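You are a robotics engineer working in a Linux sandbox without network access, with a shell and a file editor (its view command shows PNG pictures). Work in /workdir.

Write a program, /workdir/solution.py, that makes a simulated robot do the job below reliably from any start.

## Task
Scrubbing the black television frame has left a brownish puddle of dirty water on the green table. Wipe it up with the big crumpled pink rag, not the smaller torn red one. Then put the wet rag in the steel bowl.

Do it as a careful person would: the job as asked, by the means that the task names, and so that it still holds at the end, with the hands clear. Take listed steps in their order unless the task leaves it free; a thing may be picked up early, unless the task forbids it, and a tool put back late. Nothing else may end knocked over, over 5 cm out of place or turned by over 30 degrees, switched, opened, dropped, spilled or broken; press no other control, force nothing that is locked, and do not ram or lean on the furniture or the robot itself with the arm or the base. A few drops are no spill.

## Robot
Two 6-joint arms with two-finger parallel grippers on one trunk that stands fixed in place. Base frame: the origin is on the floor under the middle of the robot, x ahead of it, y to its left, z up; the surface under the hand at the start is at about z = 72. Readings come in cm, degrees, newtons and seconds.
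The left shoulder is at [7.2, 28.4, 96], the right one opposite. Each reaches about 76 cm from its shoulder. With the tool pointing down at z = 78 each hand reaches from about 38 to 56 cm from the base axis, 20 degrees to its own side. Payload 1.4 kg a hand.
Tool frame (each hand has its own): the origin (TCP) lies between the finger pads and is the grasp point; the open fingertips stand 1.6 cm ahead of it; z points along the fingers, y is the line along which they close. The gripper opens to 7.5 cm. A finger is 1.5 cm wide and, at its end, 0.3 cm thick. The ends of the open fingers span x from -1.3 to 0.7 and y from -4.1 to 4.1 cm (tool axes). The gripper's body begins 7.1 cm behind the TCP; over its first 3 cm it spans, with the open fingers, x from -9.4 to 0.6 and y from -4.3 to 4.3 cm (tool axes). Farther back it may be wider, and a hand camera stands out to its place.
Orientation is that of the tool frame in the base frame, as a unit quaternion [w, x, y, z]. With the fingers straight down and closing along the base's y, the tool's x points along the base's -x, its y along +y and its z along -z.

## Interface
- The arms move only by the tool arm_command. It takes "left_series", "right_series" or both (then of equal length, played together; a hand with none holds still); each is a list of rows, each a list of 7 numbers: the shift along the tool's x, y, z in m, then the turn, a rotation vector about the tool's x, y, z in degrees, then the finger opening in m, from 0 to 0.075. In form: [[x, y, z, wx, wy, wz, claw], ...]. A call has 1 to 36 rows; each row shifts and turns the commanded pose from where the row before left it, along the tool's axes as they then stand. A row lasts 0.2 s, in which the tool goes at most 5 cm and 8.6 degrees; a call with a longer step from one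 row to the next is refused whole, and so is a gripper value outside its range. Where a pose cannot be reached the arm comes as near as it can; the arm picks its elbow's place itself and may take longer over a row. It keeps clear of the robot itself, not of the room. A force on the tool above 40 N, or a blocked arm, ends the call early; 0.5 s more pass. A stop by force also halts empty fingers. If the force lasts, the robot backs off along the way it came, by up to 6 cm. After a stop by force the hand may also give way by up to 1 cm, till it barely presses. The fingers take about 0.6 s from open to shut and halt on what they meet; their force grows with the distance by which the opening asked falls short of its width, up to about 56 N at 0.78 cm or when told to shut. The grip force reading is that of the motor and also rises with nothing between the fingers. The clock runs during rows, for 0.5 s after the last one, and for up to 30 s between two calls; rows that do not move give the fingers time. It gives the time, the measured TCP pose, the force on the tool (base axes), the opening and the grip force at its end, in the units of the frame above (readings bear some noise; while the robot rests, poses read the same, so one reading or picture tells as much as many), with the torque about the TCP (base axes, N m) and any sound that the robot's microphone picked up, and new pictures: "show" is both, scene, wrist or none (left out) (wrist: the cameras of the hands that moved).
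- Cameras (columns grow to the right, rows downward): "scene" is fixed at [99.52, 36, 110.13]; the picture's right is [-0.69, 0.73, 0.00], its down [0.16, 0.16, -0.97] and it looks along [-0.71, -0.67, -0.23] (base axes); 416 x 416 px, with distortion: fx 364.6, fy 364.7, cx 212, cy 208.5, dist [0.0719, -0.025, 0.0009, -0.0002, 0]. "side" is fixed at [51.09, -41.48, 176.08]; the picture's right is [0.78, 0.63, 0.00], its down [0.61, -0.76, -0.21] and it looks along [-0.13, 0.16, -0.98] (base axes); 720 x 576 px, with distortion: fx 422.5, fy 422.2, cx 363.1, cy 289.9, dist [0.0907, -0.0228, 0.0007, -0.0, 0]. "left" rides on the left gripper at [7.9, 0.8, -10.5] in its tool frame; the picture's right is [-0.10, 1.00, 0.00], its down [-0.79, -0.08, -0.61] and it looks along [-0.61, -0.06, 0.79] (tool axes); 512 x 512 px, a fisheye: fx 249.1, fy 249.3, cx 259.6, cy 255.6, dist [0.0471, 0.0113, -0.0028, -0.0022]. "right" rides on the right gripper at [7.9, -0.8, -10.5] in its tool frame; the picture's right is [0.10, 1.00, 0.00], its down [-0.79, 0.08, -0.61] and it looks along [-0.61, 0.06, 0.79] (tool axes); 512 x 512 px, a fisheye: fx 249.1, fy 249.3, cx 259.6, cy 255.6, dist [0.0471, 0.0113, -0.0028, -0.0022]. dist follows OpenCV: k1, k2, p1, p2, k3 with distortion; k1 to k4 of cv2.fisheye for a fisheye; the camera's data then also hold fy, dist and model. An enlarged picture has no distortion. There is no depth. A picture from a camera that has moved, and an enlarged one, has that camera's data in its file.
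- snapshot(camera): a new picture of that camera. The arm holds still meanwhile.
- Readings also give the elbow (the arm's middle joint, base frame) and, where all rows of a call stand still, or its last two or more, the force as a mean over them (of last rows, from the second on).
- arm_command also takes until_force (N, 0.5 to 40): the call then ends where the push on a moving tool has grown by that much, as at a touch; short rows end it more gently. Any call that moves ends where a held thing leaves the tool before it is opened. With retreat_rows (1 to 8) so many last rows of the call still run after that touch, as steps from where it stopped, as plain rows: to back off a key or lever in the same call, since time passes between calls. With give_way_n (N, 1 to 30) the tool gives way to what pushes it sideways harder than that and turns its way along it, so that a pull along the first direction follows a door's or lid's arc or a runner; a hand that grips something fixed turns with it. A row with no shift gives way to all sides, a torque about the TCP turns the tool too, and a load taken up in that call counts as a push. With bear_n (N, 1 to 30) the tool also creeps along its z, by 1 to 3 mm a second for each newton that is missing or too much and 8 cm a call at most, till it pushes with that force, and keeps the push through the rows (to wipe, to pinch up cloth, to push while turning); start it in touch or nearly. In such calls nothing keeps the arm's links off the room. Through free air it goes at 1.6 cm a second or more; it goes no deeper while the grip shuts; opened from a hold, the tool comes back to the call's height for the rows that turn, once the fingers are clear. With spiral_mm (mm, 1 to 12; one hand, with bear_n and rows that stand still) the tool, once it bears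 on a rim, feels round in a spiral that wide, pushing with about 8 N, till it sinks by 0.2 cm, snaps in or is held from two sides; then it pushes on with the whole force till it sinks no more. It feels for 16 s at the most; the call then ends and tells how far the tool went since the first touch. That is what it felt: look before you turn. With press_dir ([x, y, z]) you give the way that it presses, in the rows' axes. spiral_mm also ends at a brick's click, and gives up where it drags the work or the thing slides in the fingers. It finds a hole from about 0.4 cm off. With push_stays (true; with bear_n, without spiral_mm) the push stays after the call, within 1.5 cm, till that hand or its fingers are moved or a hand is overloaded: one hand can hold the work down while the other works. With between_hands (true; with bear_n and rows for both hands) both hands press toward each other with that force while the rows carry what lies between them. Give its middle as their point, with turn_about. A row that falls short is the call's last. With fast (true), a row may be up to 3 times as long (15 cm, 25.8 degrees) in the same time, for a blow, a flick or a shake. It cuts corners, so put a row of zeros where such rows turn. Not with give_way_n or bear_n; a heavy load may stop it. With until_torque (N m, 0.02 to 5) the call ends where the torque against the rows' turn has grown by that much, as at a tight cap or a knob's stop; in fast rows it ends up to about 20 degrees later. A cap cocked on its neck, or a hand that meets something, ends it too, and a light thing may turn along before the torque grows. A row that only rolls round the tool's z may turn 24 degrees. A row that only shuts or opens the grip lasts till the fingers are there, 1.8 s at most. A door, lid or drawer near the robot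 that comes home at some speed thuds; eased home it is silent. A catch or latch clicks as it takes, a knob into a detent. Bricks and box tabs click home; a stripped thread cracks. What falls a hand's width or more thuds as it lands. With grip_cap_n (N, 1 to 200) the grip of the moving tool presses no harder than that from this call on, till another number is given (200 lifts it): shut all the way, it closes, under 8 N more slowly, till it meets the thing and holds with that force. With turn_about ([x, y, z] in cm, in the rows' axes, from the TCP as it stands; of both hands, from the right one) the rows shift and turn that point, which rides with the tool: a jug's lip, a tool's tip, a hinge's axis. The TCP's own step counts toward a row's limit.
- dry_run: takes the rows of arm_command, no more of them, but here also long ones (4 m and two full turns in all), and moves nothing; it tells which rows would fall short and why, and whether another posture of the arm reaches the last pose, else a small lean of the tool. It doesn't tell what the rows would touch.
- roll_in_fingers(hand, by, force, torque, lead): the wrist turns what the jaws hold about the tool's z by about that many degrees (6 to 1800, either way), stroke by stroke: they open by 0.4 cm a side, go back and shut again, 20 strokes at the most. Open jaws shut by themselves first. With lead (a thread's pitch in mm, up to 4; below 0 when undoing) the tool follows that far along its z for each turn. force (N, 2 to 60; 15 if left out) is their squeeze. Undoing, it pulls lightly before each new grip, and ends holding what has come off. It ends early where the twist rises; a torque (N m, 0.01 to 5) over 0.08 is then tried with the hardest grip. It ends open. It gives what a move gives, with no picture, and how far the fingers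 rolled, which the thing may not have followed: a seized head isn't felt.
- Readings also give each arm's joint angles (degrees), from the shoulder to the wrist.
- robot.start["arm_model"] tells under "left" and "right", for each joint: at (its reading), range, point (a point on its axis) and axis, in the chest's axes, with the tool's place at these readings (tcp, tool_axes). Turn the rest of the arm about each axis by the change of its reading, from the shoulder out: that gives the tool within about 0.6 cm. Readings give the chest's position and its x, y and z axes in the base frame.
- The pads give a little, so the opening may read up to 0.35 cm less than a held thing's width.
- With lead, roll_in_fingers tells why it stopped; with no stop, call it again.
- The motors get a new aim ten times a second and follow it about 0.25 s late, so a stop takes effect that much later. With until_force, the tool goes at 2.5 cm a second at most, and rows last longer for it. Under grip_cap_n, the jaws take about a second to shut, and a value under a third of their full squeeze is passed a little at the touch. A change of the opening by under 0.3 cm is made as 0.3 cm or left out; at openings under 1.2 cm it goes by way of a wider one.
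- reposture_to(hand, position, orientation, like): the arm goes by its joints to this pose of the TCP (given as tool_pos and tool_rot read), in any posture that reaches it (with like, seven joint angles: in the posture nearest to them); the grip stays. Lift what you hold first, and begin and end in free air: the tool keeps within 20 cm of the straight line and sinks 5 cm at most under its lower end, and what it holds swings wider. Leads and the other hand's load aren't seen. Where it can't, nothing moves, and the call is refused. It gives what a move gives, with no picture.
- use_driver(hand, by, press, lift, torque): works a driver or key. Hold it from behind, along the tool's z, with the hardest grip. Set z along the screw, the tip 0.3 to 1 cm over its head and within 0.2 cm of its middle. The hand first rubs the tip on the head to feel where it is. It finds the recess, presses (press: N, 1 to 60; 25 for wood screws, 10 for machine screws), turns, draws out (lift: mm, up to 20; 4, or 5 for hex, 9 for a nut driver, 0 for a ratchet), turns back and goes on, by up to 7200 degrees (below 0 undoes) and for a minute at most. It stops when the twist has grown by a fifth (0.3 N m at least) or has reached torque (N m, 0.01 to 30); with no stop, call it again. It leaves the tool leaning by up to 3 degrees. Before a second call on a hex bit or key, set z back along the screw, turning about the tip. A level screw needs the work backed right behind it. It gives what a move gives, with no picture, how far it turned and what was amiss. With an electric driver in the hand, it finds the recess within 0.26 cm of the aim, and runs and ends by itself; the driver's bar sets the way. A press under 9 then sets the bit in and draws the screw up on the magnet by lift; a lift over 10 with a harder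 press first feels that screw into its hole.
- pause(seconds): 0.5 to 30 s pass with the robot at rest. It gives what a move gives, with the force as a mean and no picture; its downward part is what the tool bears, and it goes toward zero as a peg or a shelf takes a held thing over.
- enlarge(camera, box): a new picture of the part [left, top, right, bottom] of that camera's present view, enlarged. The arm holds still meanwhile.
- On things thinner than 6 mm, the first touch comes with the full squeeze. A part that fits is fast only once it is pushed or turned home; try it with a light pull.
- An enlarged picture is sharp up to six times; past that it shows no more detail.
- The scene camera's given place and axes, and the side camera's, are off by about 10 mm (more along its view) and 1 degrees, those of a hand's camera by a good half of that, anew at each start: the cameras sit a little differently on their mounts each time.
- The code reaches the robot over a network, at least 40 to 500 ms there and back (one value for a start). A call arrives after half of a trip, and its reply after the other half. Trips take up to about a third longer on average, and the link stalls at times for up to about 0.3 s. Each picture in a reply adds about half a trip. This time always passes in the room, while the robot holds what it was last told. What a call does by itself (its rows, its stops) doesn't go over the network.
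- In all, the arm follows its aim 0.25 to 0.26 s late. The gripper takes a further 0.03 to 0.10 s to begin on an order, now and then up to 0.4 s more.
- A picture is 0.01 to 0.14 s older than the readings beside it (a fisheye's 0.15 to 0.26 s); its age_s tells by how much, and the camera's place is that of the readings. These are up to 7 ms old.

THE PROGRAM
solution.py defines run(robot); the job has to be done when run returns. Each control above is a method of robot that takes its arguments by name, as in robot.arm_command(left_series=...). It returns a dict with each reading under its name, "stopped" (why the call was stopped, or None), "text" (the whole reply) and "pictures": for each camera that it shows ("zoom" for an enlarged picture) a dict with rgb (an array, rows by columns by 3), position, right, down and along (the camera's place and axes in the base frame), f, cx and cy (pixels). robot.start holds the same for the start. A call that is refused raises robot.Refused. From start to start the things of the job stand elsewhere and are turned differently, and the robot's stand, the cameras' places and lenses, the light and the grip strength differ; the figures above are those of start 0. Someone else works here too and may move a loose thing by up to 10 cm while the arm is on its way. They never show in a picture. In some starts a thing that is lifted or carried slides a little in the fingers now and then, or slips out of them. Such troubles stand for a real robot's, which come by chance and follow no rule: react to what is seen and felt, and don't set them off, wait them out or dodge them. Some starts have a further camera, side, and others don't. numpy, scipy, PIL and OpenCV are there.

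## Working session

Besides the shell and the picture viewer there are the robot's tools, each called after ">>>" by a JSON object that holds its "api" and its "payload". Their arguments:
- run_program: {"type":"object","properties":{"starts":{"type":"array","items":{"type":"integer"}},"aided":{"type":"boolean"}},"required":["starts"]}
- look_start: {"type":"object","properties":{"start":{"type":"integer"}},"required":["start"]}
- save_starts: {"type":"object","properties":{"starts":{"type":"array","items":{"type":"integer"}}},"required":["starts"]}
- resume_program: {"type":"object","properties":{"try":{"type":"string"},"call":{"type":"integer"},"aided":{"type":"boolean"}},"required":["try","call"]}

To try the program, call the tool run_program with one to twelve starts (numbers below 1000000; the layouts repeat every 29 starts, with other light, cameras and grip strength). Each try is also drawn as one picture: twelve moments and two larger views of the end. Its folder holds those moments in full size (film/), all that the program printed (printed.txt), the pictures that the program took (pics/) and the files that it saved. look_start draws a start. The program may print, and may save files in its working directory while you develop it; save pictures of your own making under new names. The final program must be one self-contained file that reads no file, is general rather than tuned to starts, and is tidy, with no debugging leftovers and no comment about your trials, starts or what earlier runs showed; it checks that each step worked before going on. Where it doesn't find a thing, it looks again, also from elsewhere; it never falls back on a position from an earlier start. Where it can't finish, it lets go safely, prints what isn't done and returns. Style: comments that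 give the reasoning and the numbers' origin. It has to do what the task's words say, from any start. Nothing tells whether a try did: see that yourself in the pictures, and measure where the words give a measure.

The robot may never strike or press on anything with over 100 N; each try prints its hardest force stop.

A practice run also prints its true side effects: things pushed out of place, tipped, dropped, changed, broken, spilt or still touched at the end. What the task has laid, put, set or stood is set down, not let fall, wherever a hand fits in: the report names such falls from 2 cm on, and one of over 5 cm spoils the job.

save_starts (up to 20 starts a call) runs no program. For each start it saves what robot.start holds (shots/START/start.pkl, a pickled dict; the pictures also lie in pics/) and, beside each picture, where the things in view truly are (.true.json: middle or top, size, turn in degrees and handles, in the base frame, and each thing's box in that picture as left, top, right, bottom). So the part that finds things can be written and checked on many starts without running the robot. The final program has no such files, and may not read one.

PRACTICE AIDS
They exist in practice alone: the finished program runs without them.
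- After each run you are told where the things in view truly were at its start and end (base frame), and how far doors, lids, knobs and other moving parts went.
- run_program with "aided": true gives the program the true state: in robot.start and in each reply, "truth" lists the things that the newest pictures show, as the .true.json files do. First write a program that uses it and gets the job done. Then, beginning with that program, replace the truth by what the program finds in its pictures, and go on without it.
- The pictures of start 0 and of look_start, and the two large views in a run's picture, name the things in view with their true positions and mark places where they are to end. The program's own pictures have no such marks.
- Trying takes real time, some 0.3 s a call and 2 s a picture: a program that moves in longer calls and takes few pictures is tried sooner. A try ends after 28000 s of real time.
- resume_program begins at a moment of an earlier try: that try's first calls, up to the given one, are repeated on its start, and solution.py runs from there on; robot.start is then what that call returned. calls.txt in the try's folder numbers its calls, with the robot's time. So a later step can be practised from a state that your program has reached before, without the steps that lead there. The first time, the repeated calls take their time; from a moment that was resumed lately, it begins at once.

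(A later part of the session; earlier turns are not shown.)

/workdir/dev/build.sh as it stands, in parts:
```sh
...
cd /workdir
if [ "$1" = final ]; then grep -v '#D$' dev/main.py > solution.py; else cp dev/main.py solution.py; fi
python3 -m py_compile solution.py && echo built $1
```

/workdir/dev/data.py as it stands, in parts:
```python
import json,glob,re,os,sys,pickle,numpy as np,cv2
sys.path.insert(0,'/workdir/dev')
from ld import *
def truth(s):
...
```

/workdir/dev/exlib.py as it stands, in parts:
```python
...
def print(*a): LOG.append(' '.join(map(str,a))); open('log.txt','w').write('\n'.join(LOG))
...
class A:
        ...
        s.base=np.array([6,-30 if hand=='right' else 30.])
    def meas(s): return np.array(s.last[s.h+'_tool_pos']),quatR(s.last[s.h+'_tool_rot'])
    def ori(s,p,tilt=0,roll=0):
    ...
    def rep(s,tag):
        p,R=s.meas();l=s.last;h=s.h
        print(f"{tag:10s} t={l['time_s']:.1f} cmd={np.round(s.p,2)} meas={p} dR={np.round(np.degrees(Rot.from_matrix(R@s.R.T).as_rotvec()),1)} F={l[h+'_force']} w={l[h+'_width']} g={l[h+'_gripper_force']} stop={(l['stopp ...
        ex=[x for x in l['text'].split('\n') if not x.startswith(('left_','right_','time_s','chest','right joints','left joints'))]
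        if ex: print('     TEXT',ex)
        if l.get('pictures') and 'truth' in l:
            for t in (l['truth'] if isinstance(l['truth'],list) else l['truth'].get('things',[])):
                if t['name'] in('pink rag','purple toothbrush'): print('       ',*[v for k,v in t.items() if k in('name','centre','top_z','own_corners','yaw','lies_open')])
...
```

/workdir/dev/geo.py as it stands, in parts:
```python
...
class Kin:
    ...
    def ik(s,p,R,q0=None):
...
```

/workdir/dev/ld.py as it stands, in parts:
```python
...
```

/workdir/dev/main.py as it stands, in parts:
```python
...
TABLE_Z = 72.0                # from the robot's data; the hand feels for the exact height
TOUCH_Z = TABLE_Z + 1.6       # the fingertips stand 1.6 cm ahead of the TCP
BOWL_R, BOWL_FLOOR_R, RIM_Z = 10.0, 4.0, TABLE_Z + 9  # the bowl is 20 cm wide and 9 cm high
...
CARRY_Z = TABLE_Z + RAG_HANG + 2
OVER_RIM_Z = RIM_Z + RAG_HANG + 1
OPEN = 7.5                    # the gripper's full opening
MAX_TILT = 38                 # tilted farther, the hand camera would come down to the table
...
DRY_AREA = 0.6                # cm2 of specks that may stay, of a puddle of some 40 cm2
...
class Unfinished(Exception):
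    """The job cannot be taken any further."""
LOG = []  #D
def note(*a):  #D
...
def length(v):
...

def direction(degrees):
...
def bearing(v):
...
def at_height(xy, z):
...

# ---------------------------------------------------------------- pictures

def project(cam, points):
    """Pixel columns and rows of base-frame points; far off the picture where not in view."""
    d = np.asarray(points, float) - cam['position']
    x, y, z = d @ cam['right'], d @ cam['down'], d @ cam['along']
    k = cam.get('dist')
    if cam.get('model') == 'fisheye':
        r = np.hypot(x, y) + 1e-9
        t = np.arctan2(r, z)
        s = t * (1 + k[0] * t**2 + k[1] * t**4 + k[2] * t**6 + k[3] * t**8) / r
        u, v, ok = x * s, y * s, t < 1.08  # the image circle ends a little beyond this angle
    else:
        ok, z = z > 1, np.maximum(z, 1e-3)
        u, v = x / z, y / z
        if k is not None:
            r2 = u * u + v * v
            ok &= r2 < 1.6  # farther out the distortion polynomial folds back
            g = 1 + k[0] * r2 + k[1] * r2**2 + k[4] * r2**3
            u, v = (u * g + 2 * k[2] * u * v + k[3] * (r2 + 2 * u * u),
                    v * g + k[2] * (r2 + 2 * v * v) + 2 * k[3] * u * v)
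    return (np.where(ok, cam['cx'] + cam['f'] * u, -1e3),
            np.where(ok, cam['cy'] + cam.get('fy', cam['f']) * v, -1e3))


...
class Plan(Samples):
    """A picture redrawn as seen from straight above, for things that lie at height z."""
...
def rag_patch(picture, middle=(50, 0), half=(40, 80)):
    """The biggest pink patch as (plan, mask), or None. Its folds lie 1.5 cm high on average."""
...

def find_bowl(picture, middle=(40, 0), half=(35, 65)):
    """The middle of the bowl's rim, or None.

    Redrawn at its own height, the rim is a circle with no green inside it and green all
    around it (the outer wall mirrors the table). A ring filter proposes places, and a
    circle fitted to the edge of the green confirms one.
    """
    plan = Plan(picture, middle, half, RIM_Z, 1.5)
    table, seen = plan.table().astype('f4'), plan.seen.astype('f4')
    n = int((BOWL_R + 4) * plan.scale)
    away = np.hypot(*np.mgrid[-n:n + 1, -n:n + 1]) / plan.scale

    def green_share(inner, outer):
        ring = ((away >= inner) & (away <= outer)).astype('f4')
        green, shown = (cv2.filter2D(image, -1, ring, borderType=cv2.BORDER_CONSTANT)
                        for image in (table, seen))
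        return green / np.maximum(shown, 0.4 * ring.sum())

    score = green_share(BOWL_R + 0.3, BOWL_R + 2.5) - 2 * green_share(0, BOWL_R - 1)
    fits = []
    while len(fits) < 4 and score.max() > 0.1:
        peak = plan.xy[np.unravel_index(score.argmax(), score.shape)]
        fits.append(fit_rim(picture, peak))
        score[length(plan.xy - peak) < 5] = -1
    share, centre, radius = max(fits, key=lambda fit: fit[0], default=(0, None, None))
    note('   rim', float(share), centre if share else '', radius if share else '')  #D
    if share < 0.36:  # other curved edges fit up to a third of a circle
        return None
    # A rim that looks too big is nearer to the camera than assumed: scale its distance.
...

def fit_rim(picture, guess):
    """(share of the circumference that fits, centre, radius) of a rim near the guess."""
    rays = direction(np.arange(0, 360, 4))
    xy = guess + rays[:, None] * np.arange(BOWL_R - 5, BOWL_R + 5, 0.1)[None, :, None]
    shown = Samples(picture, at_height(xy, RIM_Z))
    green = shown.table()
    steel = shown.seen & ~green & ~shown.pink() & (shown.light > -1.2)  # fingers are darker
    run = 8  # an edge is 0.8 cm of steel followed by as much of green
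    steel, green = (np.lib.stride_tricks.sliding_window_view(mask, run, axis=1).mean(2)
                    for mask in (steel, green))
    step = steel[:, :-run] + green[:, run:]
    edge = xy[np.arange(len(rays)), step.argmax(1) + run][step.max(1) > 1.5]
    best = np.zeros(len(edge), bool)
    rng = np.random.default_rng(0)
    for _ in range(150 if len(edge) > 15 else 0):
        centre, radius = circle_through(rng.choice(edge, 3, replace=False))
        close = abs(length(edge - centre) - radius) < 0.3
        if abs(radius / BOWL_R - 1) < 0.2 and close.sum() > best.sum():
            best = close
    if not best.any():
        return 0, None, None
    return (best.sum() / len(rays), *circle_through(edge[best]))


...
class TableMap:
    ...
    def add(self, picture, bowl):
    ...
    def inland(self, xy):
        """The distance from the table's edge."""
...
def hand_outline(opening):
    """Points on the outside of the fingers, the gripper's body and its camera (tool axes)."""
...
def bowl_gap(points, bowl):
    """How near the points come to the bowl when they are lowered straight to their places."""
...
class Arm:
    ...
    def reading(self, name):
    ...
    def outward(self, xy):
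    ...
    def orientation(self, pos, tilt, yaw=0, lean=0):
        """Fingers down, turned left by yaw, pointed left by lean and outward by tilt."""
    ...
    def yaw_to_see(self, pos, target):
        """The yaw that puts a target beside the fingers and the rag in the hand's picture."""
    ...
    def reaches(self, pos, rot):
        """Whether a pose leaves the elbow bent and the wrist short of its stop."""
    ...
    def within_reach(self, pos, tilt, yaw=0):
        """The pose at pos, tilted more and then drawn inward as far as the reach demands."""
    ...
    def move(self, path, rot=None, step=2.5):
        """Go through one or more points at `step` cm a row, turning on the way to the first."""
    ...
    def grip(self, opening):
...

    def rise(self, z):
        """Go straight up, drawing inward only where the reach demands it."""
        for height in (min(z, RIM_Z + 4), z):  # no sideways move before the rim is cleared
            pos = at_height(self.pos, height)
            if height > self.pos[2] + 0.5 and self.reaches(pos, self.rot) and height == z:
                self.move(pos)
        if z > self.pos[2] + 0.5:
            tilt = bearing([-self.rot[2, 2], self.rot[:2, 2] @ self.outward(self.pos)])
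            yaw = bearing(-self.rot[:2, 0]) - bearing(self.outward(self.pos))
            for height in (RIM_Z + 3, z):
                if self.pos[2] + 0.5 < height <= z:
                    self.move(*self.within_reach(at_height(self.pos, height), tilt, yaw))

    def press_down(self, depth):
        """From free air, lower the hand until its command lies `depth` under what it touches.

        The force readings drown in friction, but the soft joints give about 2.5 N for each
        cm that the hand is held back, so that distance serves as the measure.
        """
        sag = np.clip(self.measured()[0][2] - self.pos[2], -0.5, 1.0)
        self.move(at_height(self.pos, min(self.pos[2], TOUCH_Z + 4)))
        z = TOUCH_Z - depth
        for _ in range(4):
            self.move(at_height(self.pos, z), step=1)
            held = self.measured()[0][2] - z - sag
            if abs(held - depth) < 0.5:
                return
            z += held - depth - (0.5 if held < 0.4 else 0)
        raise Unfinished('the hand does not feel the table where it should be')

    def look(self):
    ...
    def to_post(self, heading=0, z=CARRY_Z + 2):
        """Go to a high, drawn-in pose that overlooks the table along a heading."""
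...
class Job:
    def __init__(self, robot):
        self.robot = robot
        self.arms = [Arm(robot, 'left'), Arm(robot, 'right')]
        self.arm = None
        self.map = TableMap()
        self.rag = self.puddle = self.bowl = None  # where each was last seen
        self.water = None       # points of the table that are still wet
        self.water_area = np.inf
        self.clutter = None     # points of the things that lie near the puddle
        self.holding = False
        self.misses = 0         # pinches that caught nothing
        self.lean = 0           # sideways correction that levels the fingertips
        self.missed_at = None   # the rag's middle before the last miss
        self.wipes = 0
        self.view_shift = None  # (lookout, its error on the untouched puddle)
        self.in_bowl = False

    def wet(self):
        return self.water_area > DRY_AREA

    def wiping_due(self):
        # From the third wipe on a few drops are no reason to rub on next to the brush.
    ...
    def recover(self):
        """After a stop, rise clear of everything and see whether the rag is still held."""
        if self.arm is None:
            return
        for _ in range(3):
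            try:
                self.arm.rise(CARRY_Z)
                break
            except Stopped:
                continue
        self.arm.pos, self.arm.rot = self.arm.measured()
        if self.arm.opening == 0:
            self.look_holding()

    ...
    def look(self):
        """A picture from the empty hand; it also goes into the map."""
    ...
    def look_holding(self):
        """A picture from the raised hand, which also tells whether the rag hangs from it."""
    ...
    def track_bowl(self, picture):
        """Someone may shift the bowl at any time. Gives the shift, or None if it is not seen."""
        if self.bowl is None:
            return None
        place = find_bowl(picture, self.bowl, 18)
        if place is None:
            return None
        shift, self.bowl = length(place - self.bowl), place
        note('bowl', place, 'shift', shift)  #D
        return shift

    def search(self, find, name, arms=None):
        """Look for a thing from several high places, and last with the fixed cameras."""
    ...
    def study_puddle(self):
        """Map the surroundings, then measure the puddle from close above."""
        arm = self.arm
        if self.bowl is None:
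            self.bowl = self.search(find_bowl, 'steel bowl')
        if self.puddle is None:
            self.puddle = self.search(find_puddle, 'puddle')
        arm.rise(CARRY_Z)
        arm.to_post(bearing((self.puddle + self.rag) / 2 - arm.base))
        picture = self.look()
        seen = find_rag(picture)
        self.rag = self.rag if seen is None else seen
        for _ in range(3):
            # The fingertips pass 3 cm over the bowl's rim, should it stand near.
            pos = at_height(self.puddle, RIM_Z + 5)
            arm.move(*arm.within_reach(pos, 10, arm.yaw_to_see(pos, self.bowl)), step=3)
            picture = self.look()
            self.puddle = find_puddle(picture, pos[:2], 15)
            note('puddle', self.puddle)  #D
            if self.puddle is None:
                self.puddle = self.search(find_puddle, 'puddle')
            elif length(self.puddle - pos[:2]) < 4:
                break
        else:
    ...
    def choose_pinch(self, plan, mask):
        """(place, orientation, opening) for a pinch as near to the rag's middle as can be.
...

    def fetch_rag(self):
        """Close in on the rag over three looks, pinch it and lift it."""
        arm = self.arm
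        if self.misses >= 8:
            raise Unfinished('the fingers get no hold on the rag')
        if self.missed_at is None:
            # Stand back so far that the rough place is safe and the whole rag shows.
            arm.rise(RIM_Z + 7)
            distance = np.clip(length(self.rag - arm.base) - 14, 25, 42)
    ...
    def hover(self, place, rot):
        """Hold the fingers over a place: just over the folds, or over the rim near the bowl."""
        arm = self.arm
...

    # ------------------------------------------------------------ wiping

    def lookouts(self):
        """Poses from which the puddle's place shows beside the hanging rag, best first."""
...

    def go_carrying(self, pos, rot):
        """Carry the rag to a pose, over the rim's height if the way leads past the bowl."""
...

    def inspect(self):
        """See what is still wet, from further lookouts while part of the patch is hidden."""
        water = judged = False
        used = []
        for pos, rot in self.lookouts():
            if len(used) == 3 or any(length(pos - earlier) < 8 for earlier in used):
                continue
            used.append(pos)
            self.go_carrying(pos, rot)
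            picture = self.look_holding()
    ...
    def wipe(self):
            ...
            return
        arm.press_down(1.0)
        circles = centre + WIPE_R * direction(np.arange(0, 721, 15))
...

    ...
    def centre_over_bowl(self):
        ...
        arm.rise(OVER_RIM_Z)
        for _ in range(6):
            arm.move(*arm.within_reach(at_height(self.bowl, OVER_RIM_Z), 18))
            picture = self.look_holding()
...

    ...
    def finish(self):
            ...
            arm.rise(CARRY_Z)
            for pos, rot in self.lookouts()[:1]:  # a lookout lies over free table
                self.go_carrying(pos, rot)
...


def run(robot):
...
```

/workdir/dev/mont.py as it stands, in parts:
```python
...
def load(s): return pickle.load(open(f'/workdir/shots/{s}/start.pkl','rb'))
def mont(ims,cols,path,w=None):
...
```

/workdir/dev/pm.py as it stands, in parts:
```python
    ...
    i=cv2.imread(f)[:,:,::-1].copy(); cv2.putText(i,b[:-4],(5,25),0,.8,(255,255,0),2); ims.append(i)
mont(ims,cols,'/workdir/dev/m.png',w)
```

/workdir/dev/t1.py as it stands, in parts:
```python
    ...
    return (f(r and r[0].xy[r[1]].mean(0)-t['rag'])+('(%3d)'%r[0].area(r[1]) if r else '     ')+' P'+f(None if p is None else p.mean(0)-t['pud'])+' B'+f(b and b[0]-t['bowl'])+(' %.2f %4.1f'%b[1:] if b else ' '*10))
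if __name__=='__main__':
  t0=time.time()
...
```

```bash
cd /workdir; python3 - <<'E'
s=open('dev/main.py').read()
a=s.index('    def rise(self, z):');b=s.index('    def press_down')
s=s[:a]+'''    def rise(self, z):
        """Go up to z, tilting or drawing inward only as late as the reach demands it."""
        straight = self.reaches(at_height(self.pos, z), self.rot)
        for height in [z] if straight else [min(z, RIM_Z + 3), z]:
            pos = at_height(self.pos, height)
            if height < self.pos[2] + 0.5:
                continue
            if self.reaches(pos, self.rot):
                self.move(pos)
            else:
                turn = Rotation.from_matrix(self.orientation(pos, 0).T @ self.rot)
                roll, _, tilt = turn.as_euler('zxy', degrees=True)
                self.move(*self.within_reach(pos, -tilt, -roll))

'''+s[b:]
open('dev/main.py','w').write(s)
E
cat > dev/mock.py <<'E'
import sys,os,copy,importlib.util,time
sys.path.insert(0,'/workdir/dev')
from data import *
from geo import Kin,Rot
os.makedirs('/tmp/mock',exist_ok=True);os.chdir('/tmp/mock')
sp=importlib.util.spec_from_file_location('m','/workdir/dev/main.py');M=importlib.util.module_from_spec(sp);sp.loader.exec_module(M)
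class Refused(Exception):pass
class Mock:
    Refused=Refused
    def __init__(s,seed,side=True,slide=None,slip=None,miss=0,blind=False):
        s.start=load(seed%29);t=truth(seed);s.rng=np.random.default_rng(seed)
        if not side: del s.start['pictures']['side']
        s.pud,s.rag,s.bowl=t['pud'],t['rag'].copy(),t['bowl'].copy();s.ragr=9.5;s.ragz=72.5
        s.B=np.eye(2) if t['rag'][1]<0 else np.array([[0,1.],[-1,0]])  # base->bench
        g=np.mgrid[-14:14:.25,-14:14:.25];s.wet=(g[0]/4.2)**2+(g[1]/3)**2<1;s.g=np.dstack(g)
        s.K={h:Kin(s.start,h) for h in('left','right')};s.q={h:s.K[h].at for h in s.K}
        s.p={h:np.array(s.start[h+'_tool_pos']) for h in s.K};s.R={h:Rot.from_quat(np.roll(s.start[h+'_tool_rot'],-1)).as_matrix() for h in s.K}
        s.mount={h:[s.R[h].T@(np.array(s.start['pictures'][h]['position'])-s.p[h])]+[s.R[h].T@s.start['pictures'][h][k] for k in('right','down','along')] for h in s.K}
        s.w={h:7.5 for h in s.K};s.held=None;s.t=0;s.slide,s.slip,s.miss=slide,slip,miss;s.n=0;s.issues=set();s.tv=99;s.gap=99;s.ims=[];s.carried=0
        s.err=Rot.from_rotvec(s.rng.normal(0,2.2,3),degrees=True).as_matrix();s.floor=73.6+s.rng.uniform(-1.2,1.2)
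        if blind:
            for c in s.start['pictures'].values(): c['rgb']=c['rgb']*0+100
    def tvd(s,P):
        b=(P[...,:2]-s.pud)@s.B.T-[20,-5];u=b@[.53,.85];v=b@[.85,-.53]
        return np.linalg.norm(np.maximum(0,np.stack([abs(u-25)-25,abs(v-1.5)-3.5,P[...,2]-105],-1)),axis=-1)
    def meas(s,h):
        p=s.p[h].copy();p[2]=max(p[2]+.3,s.floor);return p
    def arm_command(s,**k):
        h='left' if 'left_series' in k else 'right';rows=k[h+'_series'];assert 1<=len(rows)<=36;stop=None
        for r in rows:
            assert np.linalg.norm(r[:3])<=.05 and np.linalg.norm(r[3:6])<=8.6 and 0<=r[6]<=.075
            s.p[h]=s.p[h]+s.R[h]@np.array(r[:3])*100;s.R[h]=s.R[h]@Rot.from_rotvec(r[3:6],degrees=True).as_matrix();s.t+=.2;p=s.meas(h)
            if r[6]==0 and s.w[h]>1 and p[2]<76 and np.linalg.norm(p[:2]-s.rag)<s.ragr:
                if s.miss: s.miss-=1;s.rag=s.rag+2.5*s.R[h][:2,1]
                else: s.held=h
            if r[6]>0 and s.held==h: s.held=None;s.rag=p[:2].copy();s.ragr=5;s.relz=p[2]
            s.w[h]=r[6]*100 if r[6] else (.3 if s.held else 0)
            P=p+np.r_[M.hand_outline(s.w[h]),[[-4.4+a,b,z] for a,b in((4.5,0),(-4.5,0),(0,4.5),(0,-4.5)) for z in(-12,-17,-24)]]@s.R[h].T
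            s.tv=min(s.tv,s.tvd(P).min());s.gap=min(s.gap,M.bowl_gap(P,s.bowl))
            if s.held==h and p[2]<76: s.wet&=np.linalg.norm(s.g+s.pud-p[:2],axis=2)>2.2
            if s.slide is not None and np.linalg.norm(p-[*s.bowl,76.5])<s.slide:
                a=s.rng.uniform(0,6.28);s.bowl=s.bowl+9*np.array([np.cos(a),np.sin(a)]);s.slide=None
            if s.held==h and p[2]>78:
                s.carried+=1
                if s.carried==s.slip: s.held=None;s.rag=p[:2].copy();s.ragr=6;s.w[h]=0;stop='slip';break
        s.q[h],e=s.K[h].ik(s.p[h],s.R[h],s.q[h])
        if e>.3:s.issues.add(f'ik{e:.1f}@{np.round(s.p[h])}')
        s.t+=.8;s.n+=1
        out={'time_s':s.t,'stopped':stop,'text':'','pictures':{}}
        for h in s.K: out.update({h+'_tool_pos':list(s.meas(h)),h+'_tool_rot':list(np.roll(Rot.from_matrix(s.R[h]).as_quat(),1)),h+'_width':s.w[h],h+'_force':0,h+'_gripper_force':0})
        return out
    def snapshot(s,camera):
        c=dict(s.start['pictures'][camera]);h=camera;s.t+=.4
        if h not in s.K: return {'pictures':{h:c}}
        p=s.meas(h);m=s.mount[h];c['position']=p+s.R[h]@m[0]
        for k,v in zip(('right','down','along'),m[1:]):c[k]=s.R[h]@v
        v,u=np.mgrid[:512:2,:512:2]+.5;x,y=(u-c['cx'])/c['f'],(v-c['cy'])/c['fy'];rd=np.hypot(x,y)+1e-9
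        T=np.linspace(0,1.6,400);k=c['dist'];th=np.interp(rd,T*(1+k[0]*T**2+k[1]*T**4+k[2]*T**6+k[3]*T**8),T)
        d=(np.sin(th)*x/rd)[...,None]*c['right']+(np.sin(th)*y/rd)[...,None]*c['down']+np.cos(th)[...,None]*c['along']
        d=d@s.err.T;e=p+s.err@(c['position']-p)
        hit=lambda z:e[:2]+d[...,:2]*((z-e[2])/np.minimum(d[...,2],-1e-3))[...,None]
        xy=hit(72);b=(xy-s.pud)@s.B.T;D=b@[.78,.63];N=b@[.63,-.78];im=np.zeros((256,256,3),'u1');im[:]=(170,160,155)
        im[(N>0)&(N<20)&(D<-21)&(D>-33)]=30
        im[((N>-36)&(N<0)&(abs(D)<60))|((N>=0)&(N<70)&(D>-19)&(D<60))]=(172,195,185);im[abs(N)<.15]=(60,70,55)
        im[(N>1)&(N<18)&(D>18)&(D<46)]=(60,60,70)
        t=(b-[5.3,2.7])@[.93,-.36];im[(t>0)&(t<18)&(abs((b-[5.3,2.7])@[.36,.93])<.6)]=(190,120,240)
        i=np.clip(((xy-s.pud+14)*4).astype(int),0,111);im[s.wet[i[...,0],i[...,1]]]=(140,143,100)
        inb=np.linalg.norm(hit(81)-s.bowl,axis=2)<10;rin=np.linalg.norm(s.rag-s.bowl)<8
        if not s.held and not rin: im[np.linalg.norm(hit(73)-s.rag,axis=2)<s.ragr]=(185,85,125)
        for z in np.arange(72,min(105,e[2]-1),1.): im[(s.tvd(np.dstack([hit(z),np.full((256,256),z)]))==0)]=35
        im[inb]=(130,128,128)
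        if not s.held and rin: im[inb&(np.linalg.norm(hit(75)-s.bowl,axis=2)<5)]=(185,85,125)
        if s.held==h:
            tip=p+s.err@s.R[h]@[0,0,1.6]
            for dz,r in((1,1.5),(4,3),(8,5),(11,5.5)):
                C=tip-[0,0,dz];C[2]=max(C[2],73);q=C-e;im[(d@q>0)&(q@q-(d@q)**2<r*r)]=(185,85,125)
        im[(v>330)|((v>228)&(abs(abs(u-256)-s.w[h]*9.5-(v-228)*.3)<(v-228)*.35))]=45;im[th>1.1]=0
        c['rgb']=cv2.resize(im,(512,512));s.ims.append(c['rgb']);return {'pictures':{h:c}}
def go(seed,**k):
    M.LOG.clear();r=Mock(seed,**k);t=time.time();print(seed,k,end=' ');sys.stdout.flush()
    import io,contextlib;o=io.StringIO()
    with contextlib.redirect_stdout(o): M.run(r)
    print(f"wet {r.wet.sum()/16:.1f} off {np.linalg.norm(r.rag-r.bowl):.1f} z{getattr(r,'relz',0):.0f} tv {r.tv:.1f} gap {r.gap:.1f} calls {r.n} pics {len(r.ims)} t {r.t:.0f}",list(r.issues)[:2],o.getvalue().split('wipes')[0].replace('\n',' '),'w'+o.getvalue().split('wipes')[1][:2],'SEARCH'*any('SEARCH' in l for l in M.LOG));return r
if __name__=='__main__':
    for a in sys.argv[1:]:
        a=a.split(',');r=go(int(a[0]),**{x.split('=')[0]:eval(x.split('=')[1]) for x in a[1:]})
    mont(r.ims[:24],6,'/workdir/dev/m.png',256)
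E
python3 dev/mock.py 0; cut -c1-150 /tmp/mock/log.txt | head -70
```

```text
0 {} wet 0.4 off 0.1 z77 tv 2.4 gap 3.0 calls 42 pics 19 t 108 []  w 2 SEARCH
   rim 0.6 [ 31.12 -11.62] 11.33
   rim 0.71 [30.84 -9.04] 9.98
   rim 0.87 [ 32.68 -11.51] 10.49
   rim 0.82 [ 32.96 -10.35] 9.93
bearings [ 57.27 -62.12] [ 42.25 -39.42] [32.44 -9.56]
  l t 3.2 cmd [32.99 29.99 97.  ] tilt 28.0 off [0.  0.  0.3] F 0 w 7.5 0 
  r t 5.2 cmd [ 30.4  -41.58  97.  ] tilt 28.0 off [0.  0.  0.3] F 0 w 7.5 0 
   rim 0.22 [33.53 -9.93] 10.22
  r t 8.0 cmd [ 42.25 -39.42  86.  ] tilt 10.0 off [0.  0.  0.3] F 0 w 7.5 0 
   rim 0.24 [33.71 -9.81] 10.02
puddle [ 42.75 -38.33]
water 39.31 clutter 46 5.48
  r t 9.4 cmd [ 42.25 -39.42  88.  ] tilt 10.0 off [0.  0.  0.3] F 0 w 7.5 0 
  r t 12.0 cmd [ 42.08 -51.52  88.  ] tilt 30.0 off [0.  0.  0.3] F 0 w 7.5 0 
   rim 0.0  
posture 32 0 0
pinch at [ 56.69 -60.24] middle [ 56.98 -60.03] area 262.75 room 11.2 inset 8.79
  r t 14.8 cmd [ 56.69 -60.24  81.  ] tilt 32.0 off [ 0.  -0.   0.3] F 0 w 7.5 0 
   rim 0.0  
posture 32 0 0
pinch at [ 56.98 -60.03] middle [ 57.42 -59.79] area 260.5 room 11.2 inset 8.59
  r t 16.4 cmd [ 56.98 -60.03  78.6 ] tilt 32.0 off [ 0.  -0.   0.3] F 0 w 7.5 0 
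  r t 17.4 cmd [ 56.98 -60.03  77.6 ] tilt 32.0 off [ 0.  -0.   0.3] F 0 w 7.5 0 
  r t 19.4 cmd [ 56.98 -60.03  71.6 ] tilt 32.0 off [ 0.   -0.    0.84] F 0 w 7.5 0 
  r t 20.6 cmd [ 56.98 -60.03  70.14] tilt 32.0 off [ 0.  -0.   2.3] F 0 w 7.5 0 
  r t 21.8 cmd [ 56.98 -60.03  70.14] tilt 32.0 off [ 0.  -0.   2.3] F 0 w 0.3 0 
  r t 23.8 cmd [ 56.98 -60.03  84.  ] tilt 32.0 off [ 0.  -0.   0.3] F 0 w 0.3 0 
  r t 25.6 cmd [ 56.98 -60.03  95.  ] tilt 38.0 off [ 0.  -0.   0.3] F 0 w 0.3 0 
holding 0.89
  r t 30.2 cmd [ 47.41 -20.95  95.  ] tilt 6.0 off [0.  0.  0.3] F 0 w 0.3 0 
holding 0.97
   rim 0.4 [33.21 -9.55] 10.07
bowl [33.25 -9.61] shift 0.81
view shift [ 47.41 -20.95  95.  ] [-0.42 -0.05]
  r t 33.0 cmd [ 41.75 -38.83  95.  ] tilt 10.0 off [0.  0.  0.3] F 0 w 0.3 0 
holding 0.97
   rim 0.46 [33.68 -9.79] 10.04
bowl [33.67 -9.91] shift 0.52
posture 10 39.47 0
wipe at [ 41.75 -38.83] extra 0
  r t 35.0 cmd [ 41.75 -38.83  85.  ] tilt 10.0 off [0.  0.  0.3] F 0 w 0.3 0 
   rim 0.22 [33.77 -9.94] 9.89
  r t 36.8 cmd [ 41.75 -38.83  77.6 ] tilt 10.0 off [0.  0.  0.3] F 0 w 0.3 0 
  r t 38.6 cmd [ 41.75 -38.83  72.6 ] tilt 10.0 off [0.  0.  0.3] F 0 w 0.3 0 
  r t 39.8 cmd [ 41.75 -38.83  71.1 ] tilt 10.0 off [0.   0.   1.34] F 0 w 0.3 0 
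  r t 47.8 cmd [ 44.25 -38.83  71.1 ] tilt 10.0 off [-4.27  1.77  1.34] F 0 w 0.3 0 
  r t 51.6 cmd [ 44.25 -38.83  71.1 ] tilt 10.0 off [0.   0.   1.34] F 0 w 0.3 0 
  r t 54.4 cmd [ 44.25 -38.83  95.  ] tilt 10.0 off [0.  0.  0.3] F 0 w 0.3 0 
  r t 56.6 cmd [ 47.41 -55.72  95.  ] tilt 11.0 off [0.  0.  0.3] F 0 w 0.3 0 
holding 0.97
   rim 0.19 [34.19 -9.95] 9.93
inspect [ 47.41 -55.72  95.  ] area 0.66 judged 0.98
  r t 59.0 cmd [ 43.75 -41.33  95.  ] tilt 10.0 off [0.  0.  0.3] F 0 w 0.3 0 
holding 0.97
   rim 0.43 [33.79 -9.86] 9.92
bowl [33.78 -9.57] shift 0.35
posture 10 44.14 0
wipe at [ 43.75 -41.33] extra 0
  r t 61.0 cmd [ 43.75 -41.33  85.  ] tilt 10.0 off [0.  0.  0.3] F 0 w 0.3 0 
   rim 0.0  
  r t 62.8 cmd [ 43.75 -41.33  77.6 ] tilt 10.0 off [0.  0.  0.3] F 0 w 0.3 0 
  r t 64.6 cmd [ 43.75 -41.33  72.6 ] tilt 10.0 off [0.  0.  0.3] F 0 w 0.3 0 
  r t 65.8 cmd [ 43.75 -41.33  71.1 ] tilt 10.0 off [0.   0.   1.34] F 0 w 0.3 0 
  r t 73.8 cmd [ 46.25 -41.33  71.1 ] tilt 10.0 off [-4.27  1.77  1.34] F 0 w 0.3 0 
  r t 77.6 cmd [ 46.25 -41.33  71.1 ] tilt 10.0 off [0.   0.   1.34] F 0 w 0.3 0 
  r t 80.4 cmd [ 46.25 -41.33  95.  ] tilt 10.0 off [0.  0.  0.3] F 0 w 0.3 0 
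  r t 82.4 cmd [ 47.41 -55.72  95.  ] tilt 11.0 off [0.  0.  0.3] F 0 w 0.3 0 
holding 0.97
   rim 0.18 [ 34.38 -10.13] 9.68
inspect [ 47.41 -55.72  95.  ] area 0.0 judged 0.98
```

```bash
cd /workdir; cut -c1-120 /tmp/mock/log.txt | tail -n +71 | head -40
```

```text
  r t 84.4 cmd [ 47.41 -55.72 103.  ] tilt 22.0 off [0.  0.  0.3] F 0 w 0.3 0 
  r t 89.2 cmd [ 33.78  -9.57 103.  ] tilt 18.0 off [0.  0.  0.3] F 0 w 0.3 0 
holding 0.94
   rim 0.36 [32.93 -9.92] 10.04
SEARCH steel bowl
  r t 91.8 cmd [ 33.01 -30.01 103.  ] tilt 28.0 off [0.  0.  0.3] F 0 w 0.3 0 
   rim 0.58 [ 33.35 -10.03] 9.98
  r t 94.8 cmd [ 33.37 -10.   103.  ] tilt 18.0 off [0.  0.  0.3] F 0 w 0.3 0 
holding 0.94
   rim 0.46 [32.96 -9.88] 10.08
bowl [32.89 -9.94] shift 0.48
posture 8 0 0
  r t 97.2 cmd [32.89 -9.94 92.  ] tilt 8.0 off [ 0.  -0.   0.3] F 0 w 0.3 0 
   rim 0.61 [32.93 -9.88] 10.06
bowl [32.89 -9.91] shift 0.03
posture 8 0 0
  r t 99.4 cmd [32.89 -9.91 84.  ] tilt 8.0 off [ 0.  -0.   0.3] F 0 w 0.3 0 
   rim 0.52 [32.97 -9.84] 10.05
bowl [32.94 -9.87] shift 0.07
posture 8 0 0
  r t 101.6 cmd [32.94 -9.87 77.  ] tilt 8.0 off [ 0.  -0.   0.3] F 0 w 0.3 0 
   rim 0.32 [ 33.08 -10.  ] 9.88
  r t 103.0 cmd [32.94 -9.87 77.  ] tilt 8.0 off [ 0.  -0.   0.3] F 0 w 5.0 0 
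  r t 105.4 cmd [32.94 -9.87 95.  ] tilt 8.0 off [ 0.  -0.   0.3] F 0 w 5.0 0 
   rim 0.69 [32.92 -9.92] 10.05
bowl [32.89 -9.96] shift 0.11
in bowl 50.0 outside 0.0
  r t 108.0 cmd [ 33.01 -30.01  97.  ] tilt 28.0 off [ 0.  -0.   0.3] F 0 w 5.0 0 
```

View /workdir/dev/m.png

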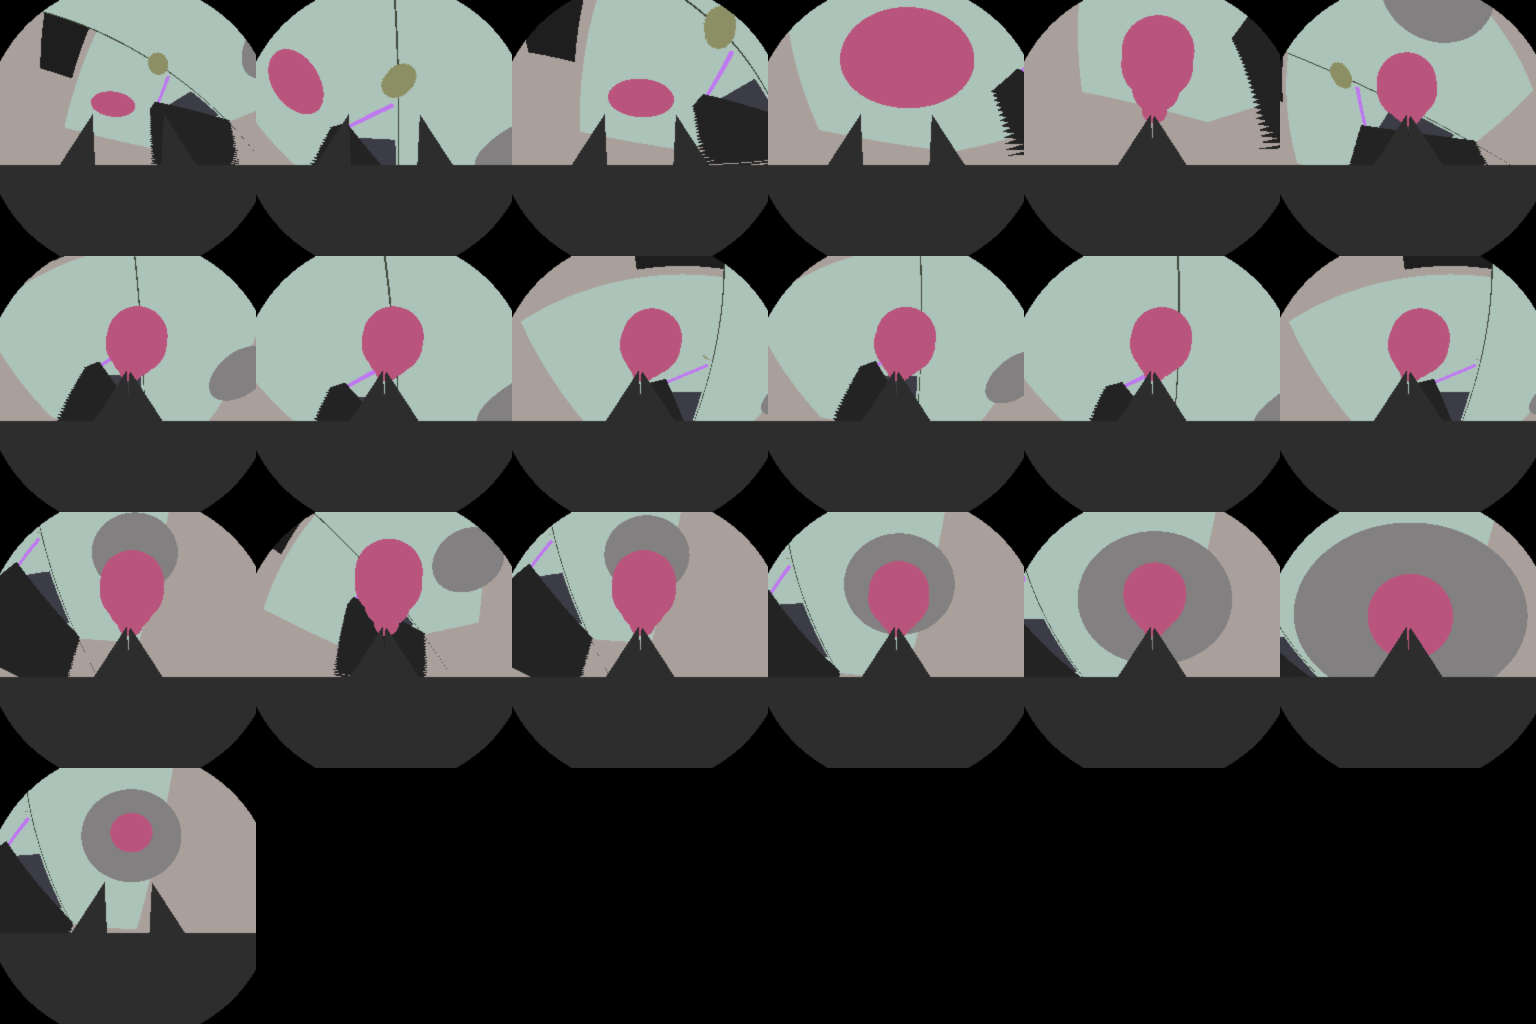

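```bash
cd /workdir; python3 - <<'E'
s=open('dev/main.py').read()
def rep(a,b,cnt=1):
    global s
    assert s.count(a)>=1,a
    s=s.replace(a,b)
def between(a,b,new):
    global s
    i=s.index(a);j=s.index(b,i);s=s[:i]+new+s[j:]
rep('def find_bowl(picture, middle=(40, 0), half=(35, 65)):','def find_bowl(picture, expected=None):')
rep("    plan = Plan(picture, middle, half, RIM_Z, 1.5)\n","    plan = Plan(picture, (40, 0), (35, 65), RIM_Z, 1.5)\n")
between("    fits = []\n","def fit_rim",'''    best, best_margin = None, 0
    for _ in range(6):
        if score.max() < 0.05:
            break
        peak = plan.xy[np.unravel_index(score.argmax(), score.shape)]
        score[length(plan.xy - peak) < 5] = -1
        share, centre, radius = fit_rim(picture, peak)
        if share:
            # A rim that looks too big is nearer to the camera than assumed.
            place = picture.eye[:2] + (centre - picture.eye[:2]) * BOWL_R / radius
            # Other edges fit up to a third of a circle, so a place far from the expected
            # one needs more than that, while a short arc confirms the expected one.
            off = np.inf if expected is None else length(place - expected)
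            margin = share - np.interp(off, (3, 12, 20), (0.25, 0.35, 0.44))
            if margin > best_margin:
                best, best_margin = place, margin
                note('   rim', float(share), place, radius)  #D
    return best


''')
rep("        place = find_bowl(picture, self.bowl, 18)\n","        place = find_bowl(picture, self.bowl)\n")
rep("""        if self.bowl is None:
            return None
        place = find_bowl""","""        place = find_bowl""")
rep("""        self.move(at_height(self.pos, min(self.pos[2], TOUCH_Z + 4)))
""","")
rep("self.move(at_height(self.pos, z), step=1)","self.move(at_height(self.pos, z), step=1.4)")
rep("""        arm.rise(CARRY_Z)
        arm.to_post(bearing(""","""        arm.to_post(bearing(""")
rep("""            # The fingertips pass 3 cm over the bowl's rim, should it stand near.
            pos = at_height(self.puddle, RIM_Z + 5)
""","""            pos = at_height(self.puddle, LOOK_Z)
""")
rep("OPEN = 7.5 ","LOOK_Z = RIM_Z + 6            # the empty fingertips pass 4 cm over the rim\nOPEN = 7.5 ")
between("    def fetch_rag(self):","    # ------------------------------------------------------------ wiping",'''    def hover_over_rag(self):
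        """Close in on the rag look by look. Gives the pinch chosen from right above it."""
        arm = self.arm
        hovering = self.missed_at is not None
        if not hovering:
            # Stand back so far that a rough place is safe and the whole rag shows.
            arm.rise(LOOK_Z)
            distance = np.clip(length(self.rag - arm.base) - 14, 25, 42)
            pos = at_height(arm.base + distance * arm.outward(self.rag), LOOK_Z)
            arm.move(*arm.within_reach(pos, 30), step=3)
        if arm.opening != OPEN:
            arm.grip(OPEN)
        for _ in range(5):
            patch = rag_patch(self.look(), self.rag, 28)
            if patch is None:
                return None
            self.rag = patch[0].xy[patch[1]].mean(0)
            if self.missed_at is not None:
                # If only one finger bore on the cloth, it has dragged the rag toward the
                # other one instead of folding it: lower that other finger.
                drag = (self.rag - self.missed_at) @ arm.rot[:2, 1]
                self.lean = np.clip(self.lean - 4 * np.sign(drag) * (abs(drag) > 1), -8, 8)
                note('drag', drag, 'lean', self.lean)  #D
                self.missed_at = None
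            pinch = self.choose_pinch(*patch)
            if pinch is None or (hovering and length(pinch[0] - arm.pos[:2]) < 4):
                return pinch
            place, rot, _ = pinch
            # 5 cm over the folds, or over the rim where any part of the hand could meet it.
            near_bowl = length(place - self.bowl) < BOWL_R + 18
            pos = at_height(place, LOOK_Z if near_bowl else TABLE_Z + 9)
            while not arm.reaches(pos, rot) and length(pos[:2] - place) < 10:
                pos[:2] -= 0.5 * arm.outward(pos)
            arm.move(pos, rot)
            hovering = True
        return None

    def fetch_rag(self):
        """Pinch a fold of the rag, lift it and see that it hangs from the fingers."""
        arm = self.arm
        if self.misses >= 8:
            raise Unfinished('the fingers get no hold on the rag')
        pinch = self.hover_over_rag()
        if pinch is None:
            self.misses, self.missed_at = self.misses + 1, None
            self.rag = self.search(find_rag, 'pink rag')
            return
        place, rot, opening = pinch
        hover = arm.pos, arm.rot
        above = at_height(place, arm.pos[2] - 2)
        arm.opening = opening
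        arm.move(above, rot, step=1.5)
        arm.press_down(2.0 if self.misses == 0 else 3.0)
        arm.grip(0)
        # A fold of the rag reads 0.15 to 0.7 cm. Much more means that a tool is caught in it.
        if 0.05 < arm.reading('width') < 1.3:
            arm.rise(CARRY_Z)
            self.look_holding()
            self.misses += not self.holding
        else:
            self.misses += 1
            arm.move(at_height(place, TOUCH_Z + 1.5))  # unload first, so as not to drag it
            arm.grip(opening)
            arm.move(above)
            arm.move(*hover)
            self.missed_at = self.rag

''')
between("    def lookouts(self):","    def inspect(self):",'''    def rank_lookouts(self):
        """Poses from which the puddle's place shows beside the hanging rag, best first."""
        arm, ranked = self.arm, []
        for angle in range(0, 360, 15):
            # 18 cm aside, the rag no longer hides any of the wiped patch.
            wanted = at_height(self.puddle + 18 * direction(angle), CARRY_Z)
            yaw = arm.yaw_to_see(wanted, self.puddle)
            pos, rot = arm.within_reach(wanted, 6, yaw)
            room = self.map.room(pos[:2])
            if room > 12 and length(pos - wanted) < 2:
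                # Best is a pose that is upright, handy, and over free table, from which a
                # rag that slips out can be picked up again.
                cost = (np.degrees(np.arccos(-rot[2, 2])) / 2 + abs(yaw) / 10
                        + length(pos - arm.pos) / 5 + max(0, 16 - room)
                        + 3 * max(0, 8 - self.map.inland(pos[:2]))
                        + 2 * max(0, 21 - length(pos[:2] - self.bowl)))
                ranked.append((cost, pos, rot))
        return [(pos, rot) for _, pos, rot in sorted(ranked, key=lambda entry: entry[0])]

    def free_lookouts(self):
        """Up to three lookouts that differ and that the bowl is not in the way of."""
        self.lookouts = self.lookouts or self.rank_lookouts()
        chosen = []
        for pos, rot in self.lookouts:
            if (length(pos[:2] - self.bowl) > BOWL_R + 6
                    and all(length(pos - other) > 8 for other, _ in chosen)):
                chosen.append((pos, rot))
        return chosen[:3]

    def carry(self, pos, rot):
        """Carry the rag to a pose, keeping away from the TV frame and over the bowl's rim."""
        arm = self.arm
        stages = [(pos, rot)]
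        if self.map.room(np.linspace(arm.pos, pos, 20)[4:, :2]).min() < 14:
            stages.insert(0, arm.within_reach(at_height(self.puddle, pos[2]), 10))
        for pos, rot in stages:
            way = np.linspace(arm.pos, pos, 20)[:, :2]
            if length(way - self.bowl).min() < BOWL_R + 4 and pos[2] < OVER_RIM_Z:
                arm.rise(OVER_RIM_Z)
                arm.move(*arm.within_reach(at_height(pos, OVER_RIM_Z), 20))
            arm.move(pos, rot)

''')
rep("go_carrying","carry")
rep("""        used = []
        for pos, rot in self.lookouts():
            if len(used) == 3 or any(length(pos - earlier) < 8 for earlier in used):
                continue
            used.append(pos)
""","""        used = self.free_lookouts()
        for pos, rot in used:
""")
rep("self.lookouts()[:1]","self.free_lookouts()[:1]")
rep("        self.wipes = 0\n","        self.wipes = 0\n        self.lookouts = []\n")
rep("arm.press_down(1.0)","arm.press_down(1.2)")
rep("""        for _ in range(6):
            arm.move(*arm.within_reach(at_height(self.bowl""","""        for _ in range(6):
            self.carry(*arm.within_reach(at_height(self.bowl""")
rep("""    def wet(self):
        return self.water_area > DRY_AREA

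""","")
open('dev/main.py','w').write(s)
E
(python3 dev/mock.py 0 1 2 3 4 5 6 7 8 9 10 11 12 13 14 & python3 dev/mock.py 15 16 17 18 19 20 21 22 23 24 25 26 27 28 >/tmp/o2; wait; cat /tmp/o2) 2>&1 | cut -c1-170
```

```text
0 {} wet 1.2 off 0.1 z77 tv 6.9 gap 3.0 calls 30 pics 14 t 78 []  w 1 
1 {} wet 0.0 off 0.1 z77 tv 3.4 gap 2.9 calls 29 pics 14 t 72 []  w 1 
2 {} wet 0.6 off 41.2 z76 tv 3.7 gap 6.2 calls 68 pics 27 t 187 [] Giving up: the bowl cannot be made out from above. Not done: the rag is not in the bowl.  w 3 SEARCH
3 {} wet 10.0 off 0.9 z77 tv 7.6 gap 2.3 calls 85 pics 33 t 245 [] Not done: the puddle is not wiped up.  w 7 
4 {} wet 0.9 off 0.3 z77 tv 3.6 gap 2.8 calls 29 pics 14 t 73 []  w 1 
5 {} wet 0.8 off 0.4 z77 tv 4.3 gap 2.8 calls 51 pics 20 t 137 []  w 3 
6 {} wet 0.0 off 0.3 z77 tv 0.4 gap 2.8 calls 48 pics 21 t 125 []  w 2 SEARCH
7 {} wet 0.3 off 0.1 z77 tv 6.4 gap 3.0 calls 29 pics 14 t 75 []  w 1 
8 {} wet 0.1 off 0.7 z77 tv 2.0 gap 1.4 calls 38 pics 18 t 101 []  w 2 
9 {} wet 0.8 off 0.3 z77 tv 4.8 gap 2.2 calls 27 pics 14 t 72 []  w 1 
10 {} wet 0.1 off 0.6 z77 tv 2.7 gap 1.6 calls 43 pics 18 t 108 []  w 2 
11 {} wet 39.2 off 48.5 z0 tv 11.1 gap 8.8 calls 28 pics 18 t 62 [] Giving up: the fingers get no hold on the rag. Not done: the puddle is not wiped up. Not done: the rag
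12 {} wet 0.0 off 47.3 z76 tv 6.1 gap 10.4 calls 42 pics 21 t 108 [] Giving up: the bowl cannot be made out from above. Not done: the rag is not in the bowl.  w 1 SEARCH
13 {} wet 11.7 off 18.3 z76 tv 6.8 gap 1.2 calls 116 pics 39 t 318 [] Giving up: the bowl cannot be made out from above. Not done: the puddle is not wiped up. Not done: t
14 {} wet 0.0 off 21.1 z76 tv 0.0 gap 2.8 calls 40 pics 21 t 106 [] Giving up: the bowl cannot be made out from above. Not done: the rag is not in the bowl.  w 1 SEARCH
15 {} wet 0.1 off 0.7 z77 tv 3.5 gap 1.4 calls 42 pics 17 t 109 []  w 2 
16 {} wet 0.0 off 43.4 z76 tv 4.7 gap 7.1 calls 40 pics 21 t 106 [] Giving up: the bowl cannot be made out from above. Not done: the rag is not in the bowl.  w 1 SEARCH
17 {} wet 0.9 off 41.4 z76 tv 4.5 gap 5.9 calls 43 pics 21 t 112 [] Giving up: the bowl cannot be made out from above. Not done: the rag is not in the bowl.  w 1 SEARCH
18 {} wet 1.4 off 42.0 z76 tv 6.9 gap 6.4 calls 56 pics 27 t 155 [] Giving up: the bowl cannot be made out from above. Not done: the rag is not in the bowl.  w 3 SEARCH
19 {} wet 0.0 off 0.2 z77 tv 3.4 gap 3.0 calls 31 pics 15 t 77 []  w 1 
20 {} wet 39.2 off 52.6 z0 tv 13.0 gap 11.3 calls 28 pics 18 t 64 [] Giving up: the fingers get no hold on the rag. Not done: the puddle is not wiped up. Not done: the ra
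21 {} wet 39.2 off 52.3 z0 tv 11.1 gap 12.0 calls 28 pics 18 t 63 [] Giving up: the fingers get no hold on the rag. Not done: the puddle is not wiped up. Not done: the ra
22 {} wet 0.2 off 17.9 z76 tv 0.0 gap 2.9 calls 40 pics 21 t 105 [] Giving up: the bowl cannot be made out from above. Not done: the rag is not in the bowl.  w 1 SEARCH
23 {} wet 0.7 off 20.4 z76 tv 4.2 gap 2.3 calls 40 pics 21 t 113 [] Giving up: the bowl cannot be made out from above. Not done: the rag is not in the bowl.  w 1 SEARCH
24 {} wet 0.2 off 0.6 z77 tv 3.5 gap 2.4 calls 30 pics 14 t 76 []  w 1 
25 {} wet 0.9 off 42.0 z76 tv 5.7 gap 5.5 calls 41 pics 21 t 109 [] Giving up: the bowl cannot be made out from above. Not done: the rag is not in the bowl.  w 1 SEARCH
26 {} wet 3.8 off 0.8 z77 tv 5.1 gap 0.2 calls 92 pics 33 t 265 [] Not done: the puddle is not wiped up.  w 7 
27 {} wet 0.3 off 46.0 z76 tv 7.3 gap 10.0 calls 39 pics 21 t 102 [] Giving up: the bowl cannot be made out from above. Not done: the rag is not in the bowl.  w 1 SEARCH
28 {} wet 0.6 off 0.4 z77 tv 2.3 gap 2.0 calls 31 pics 14 t 78 []  w 1 
```

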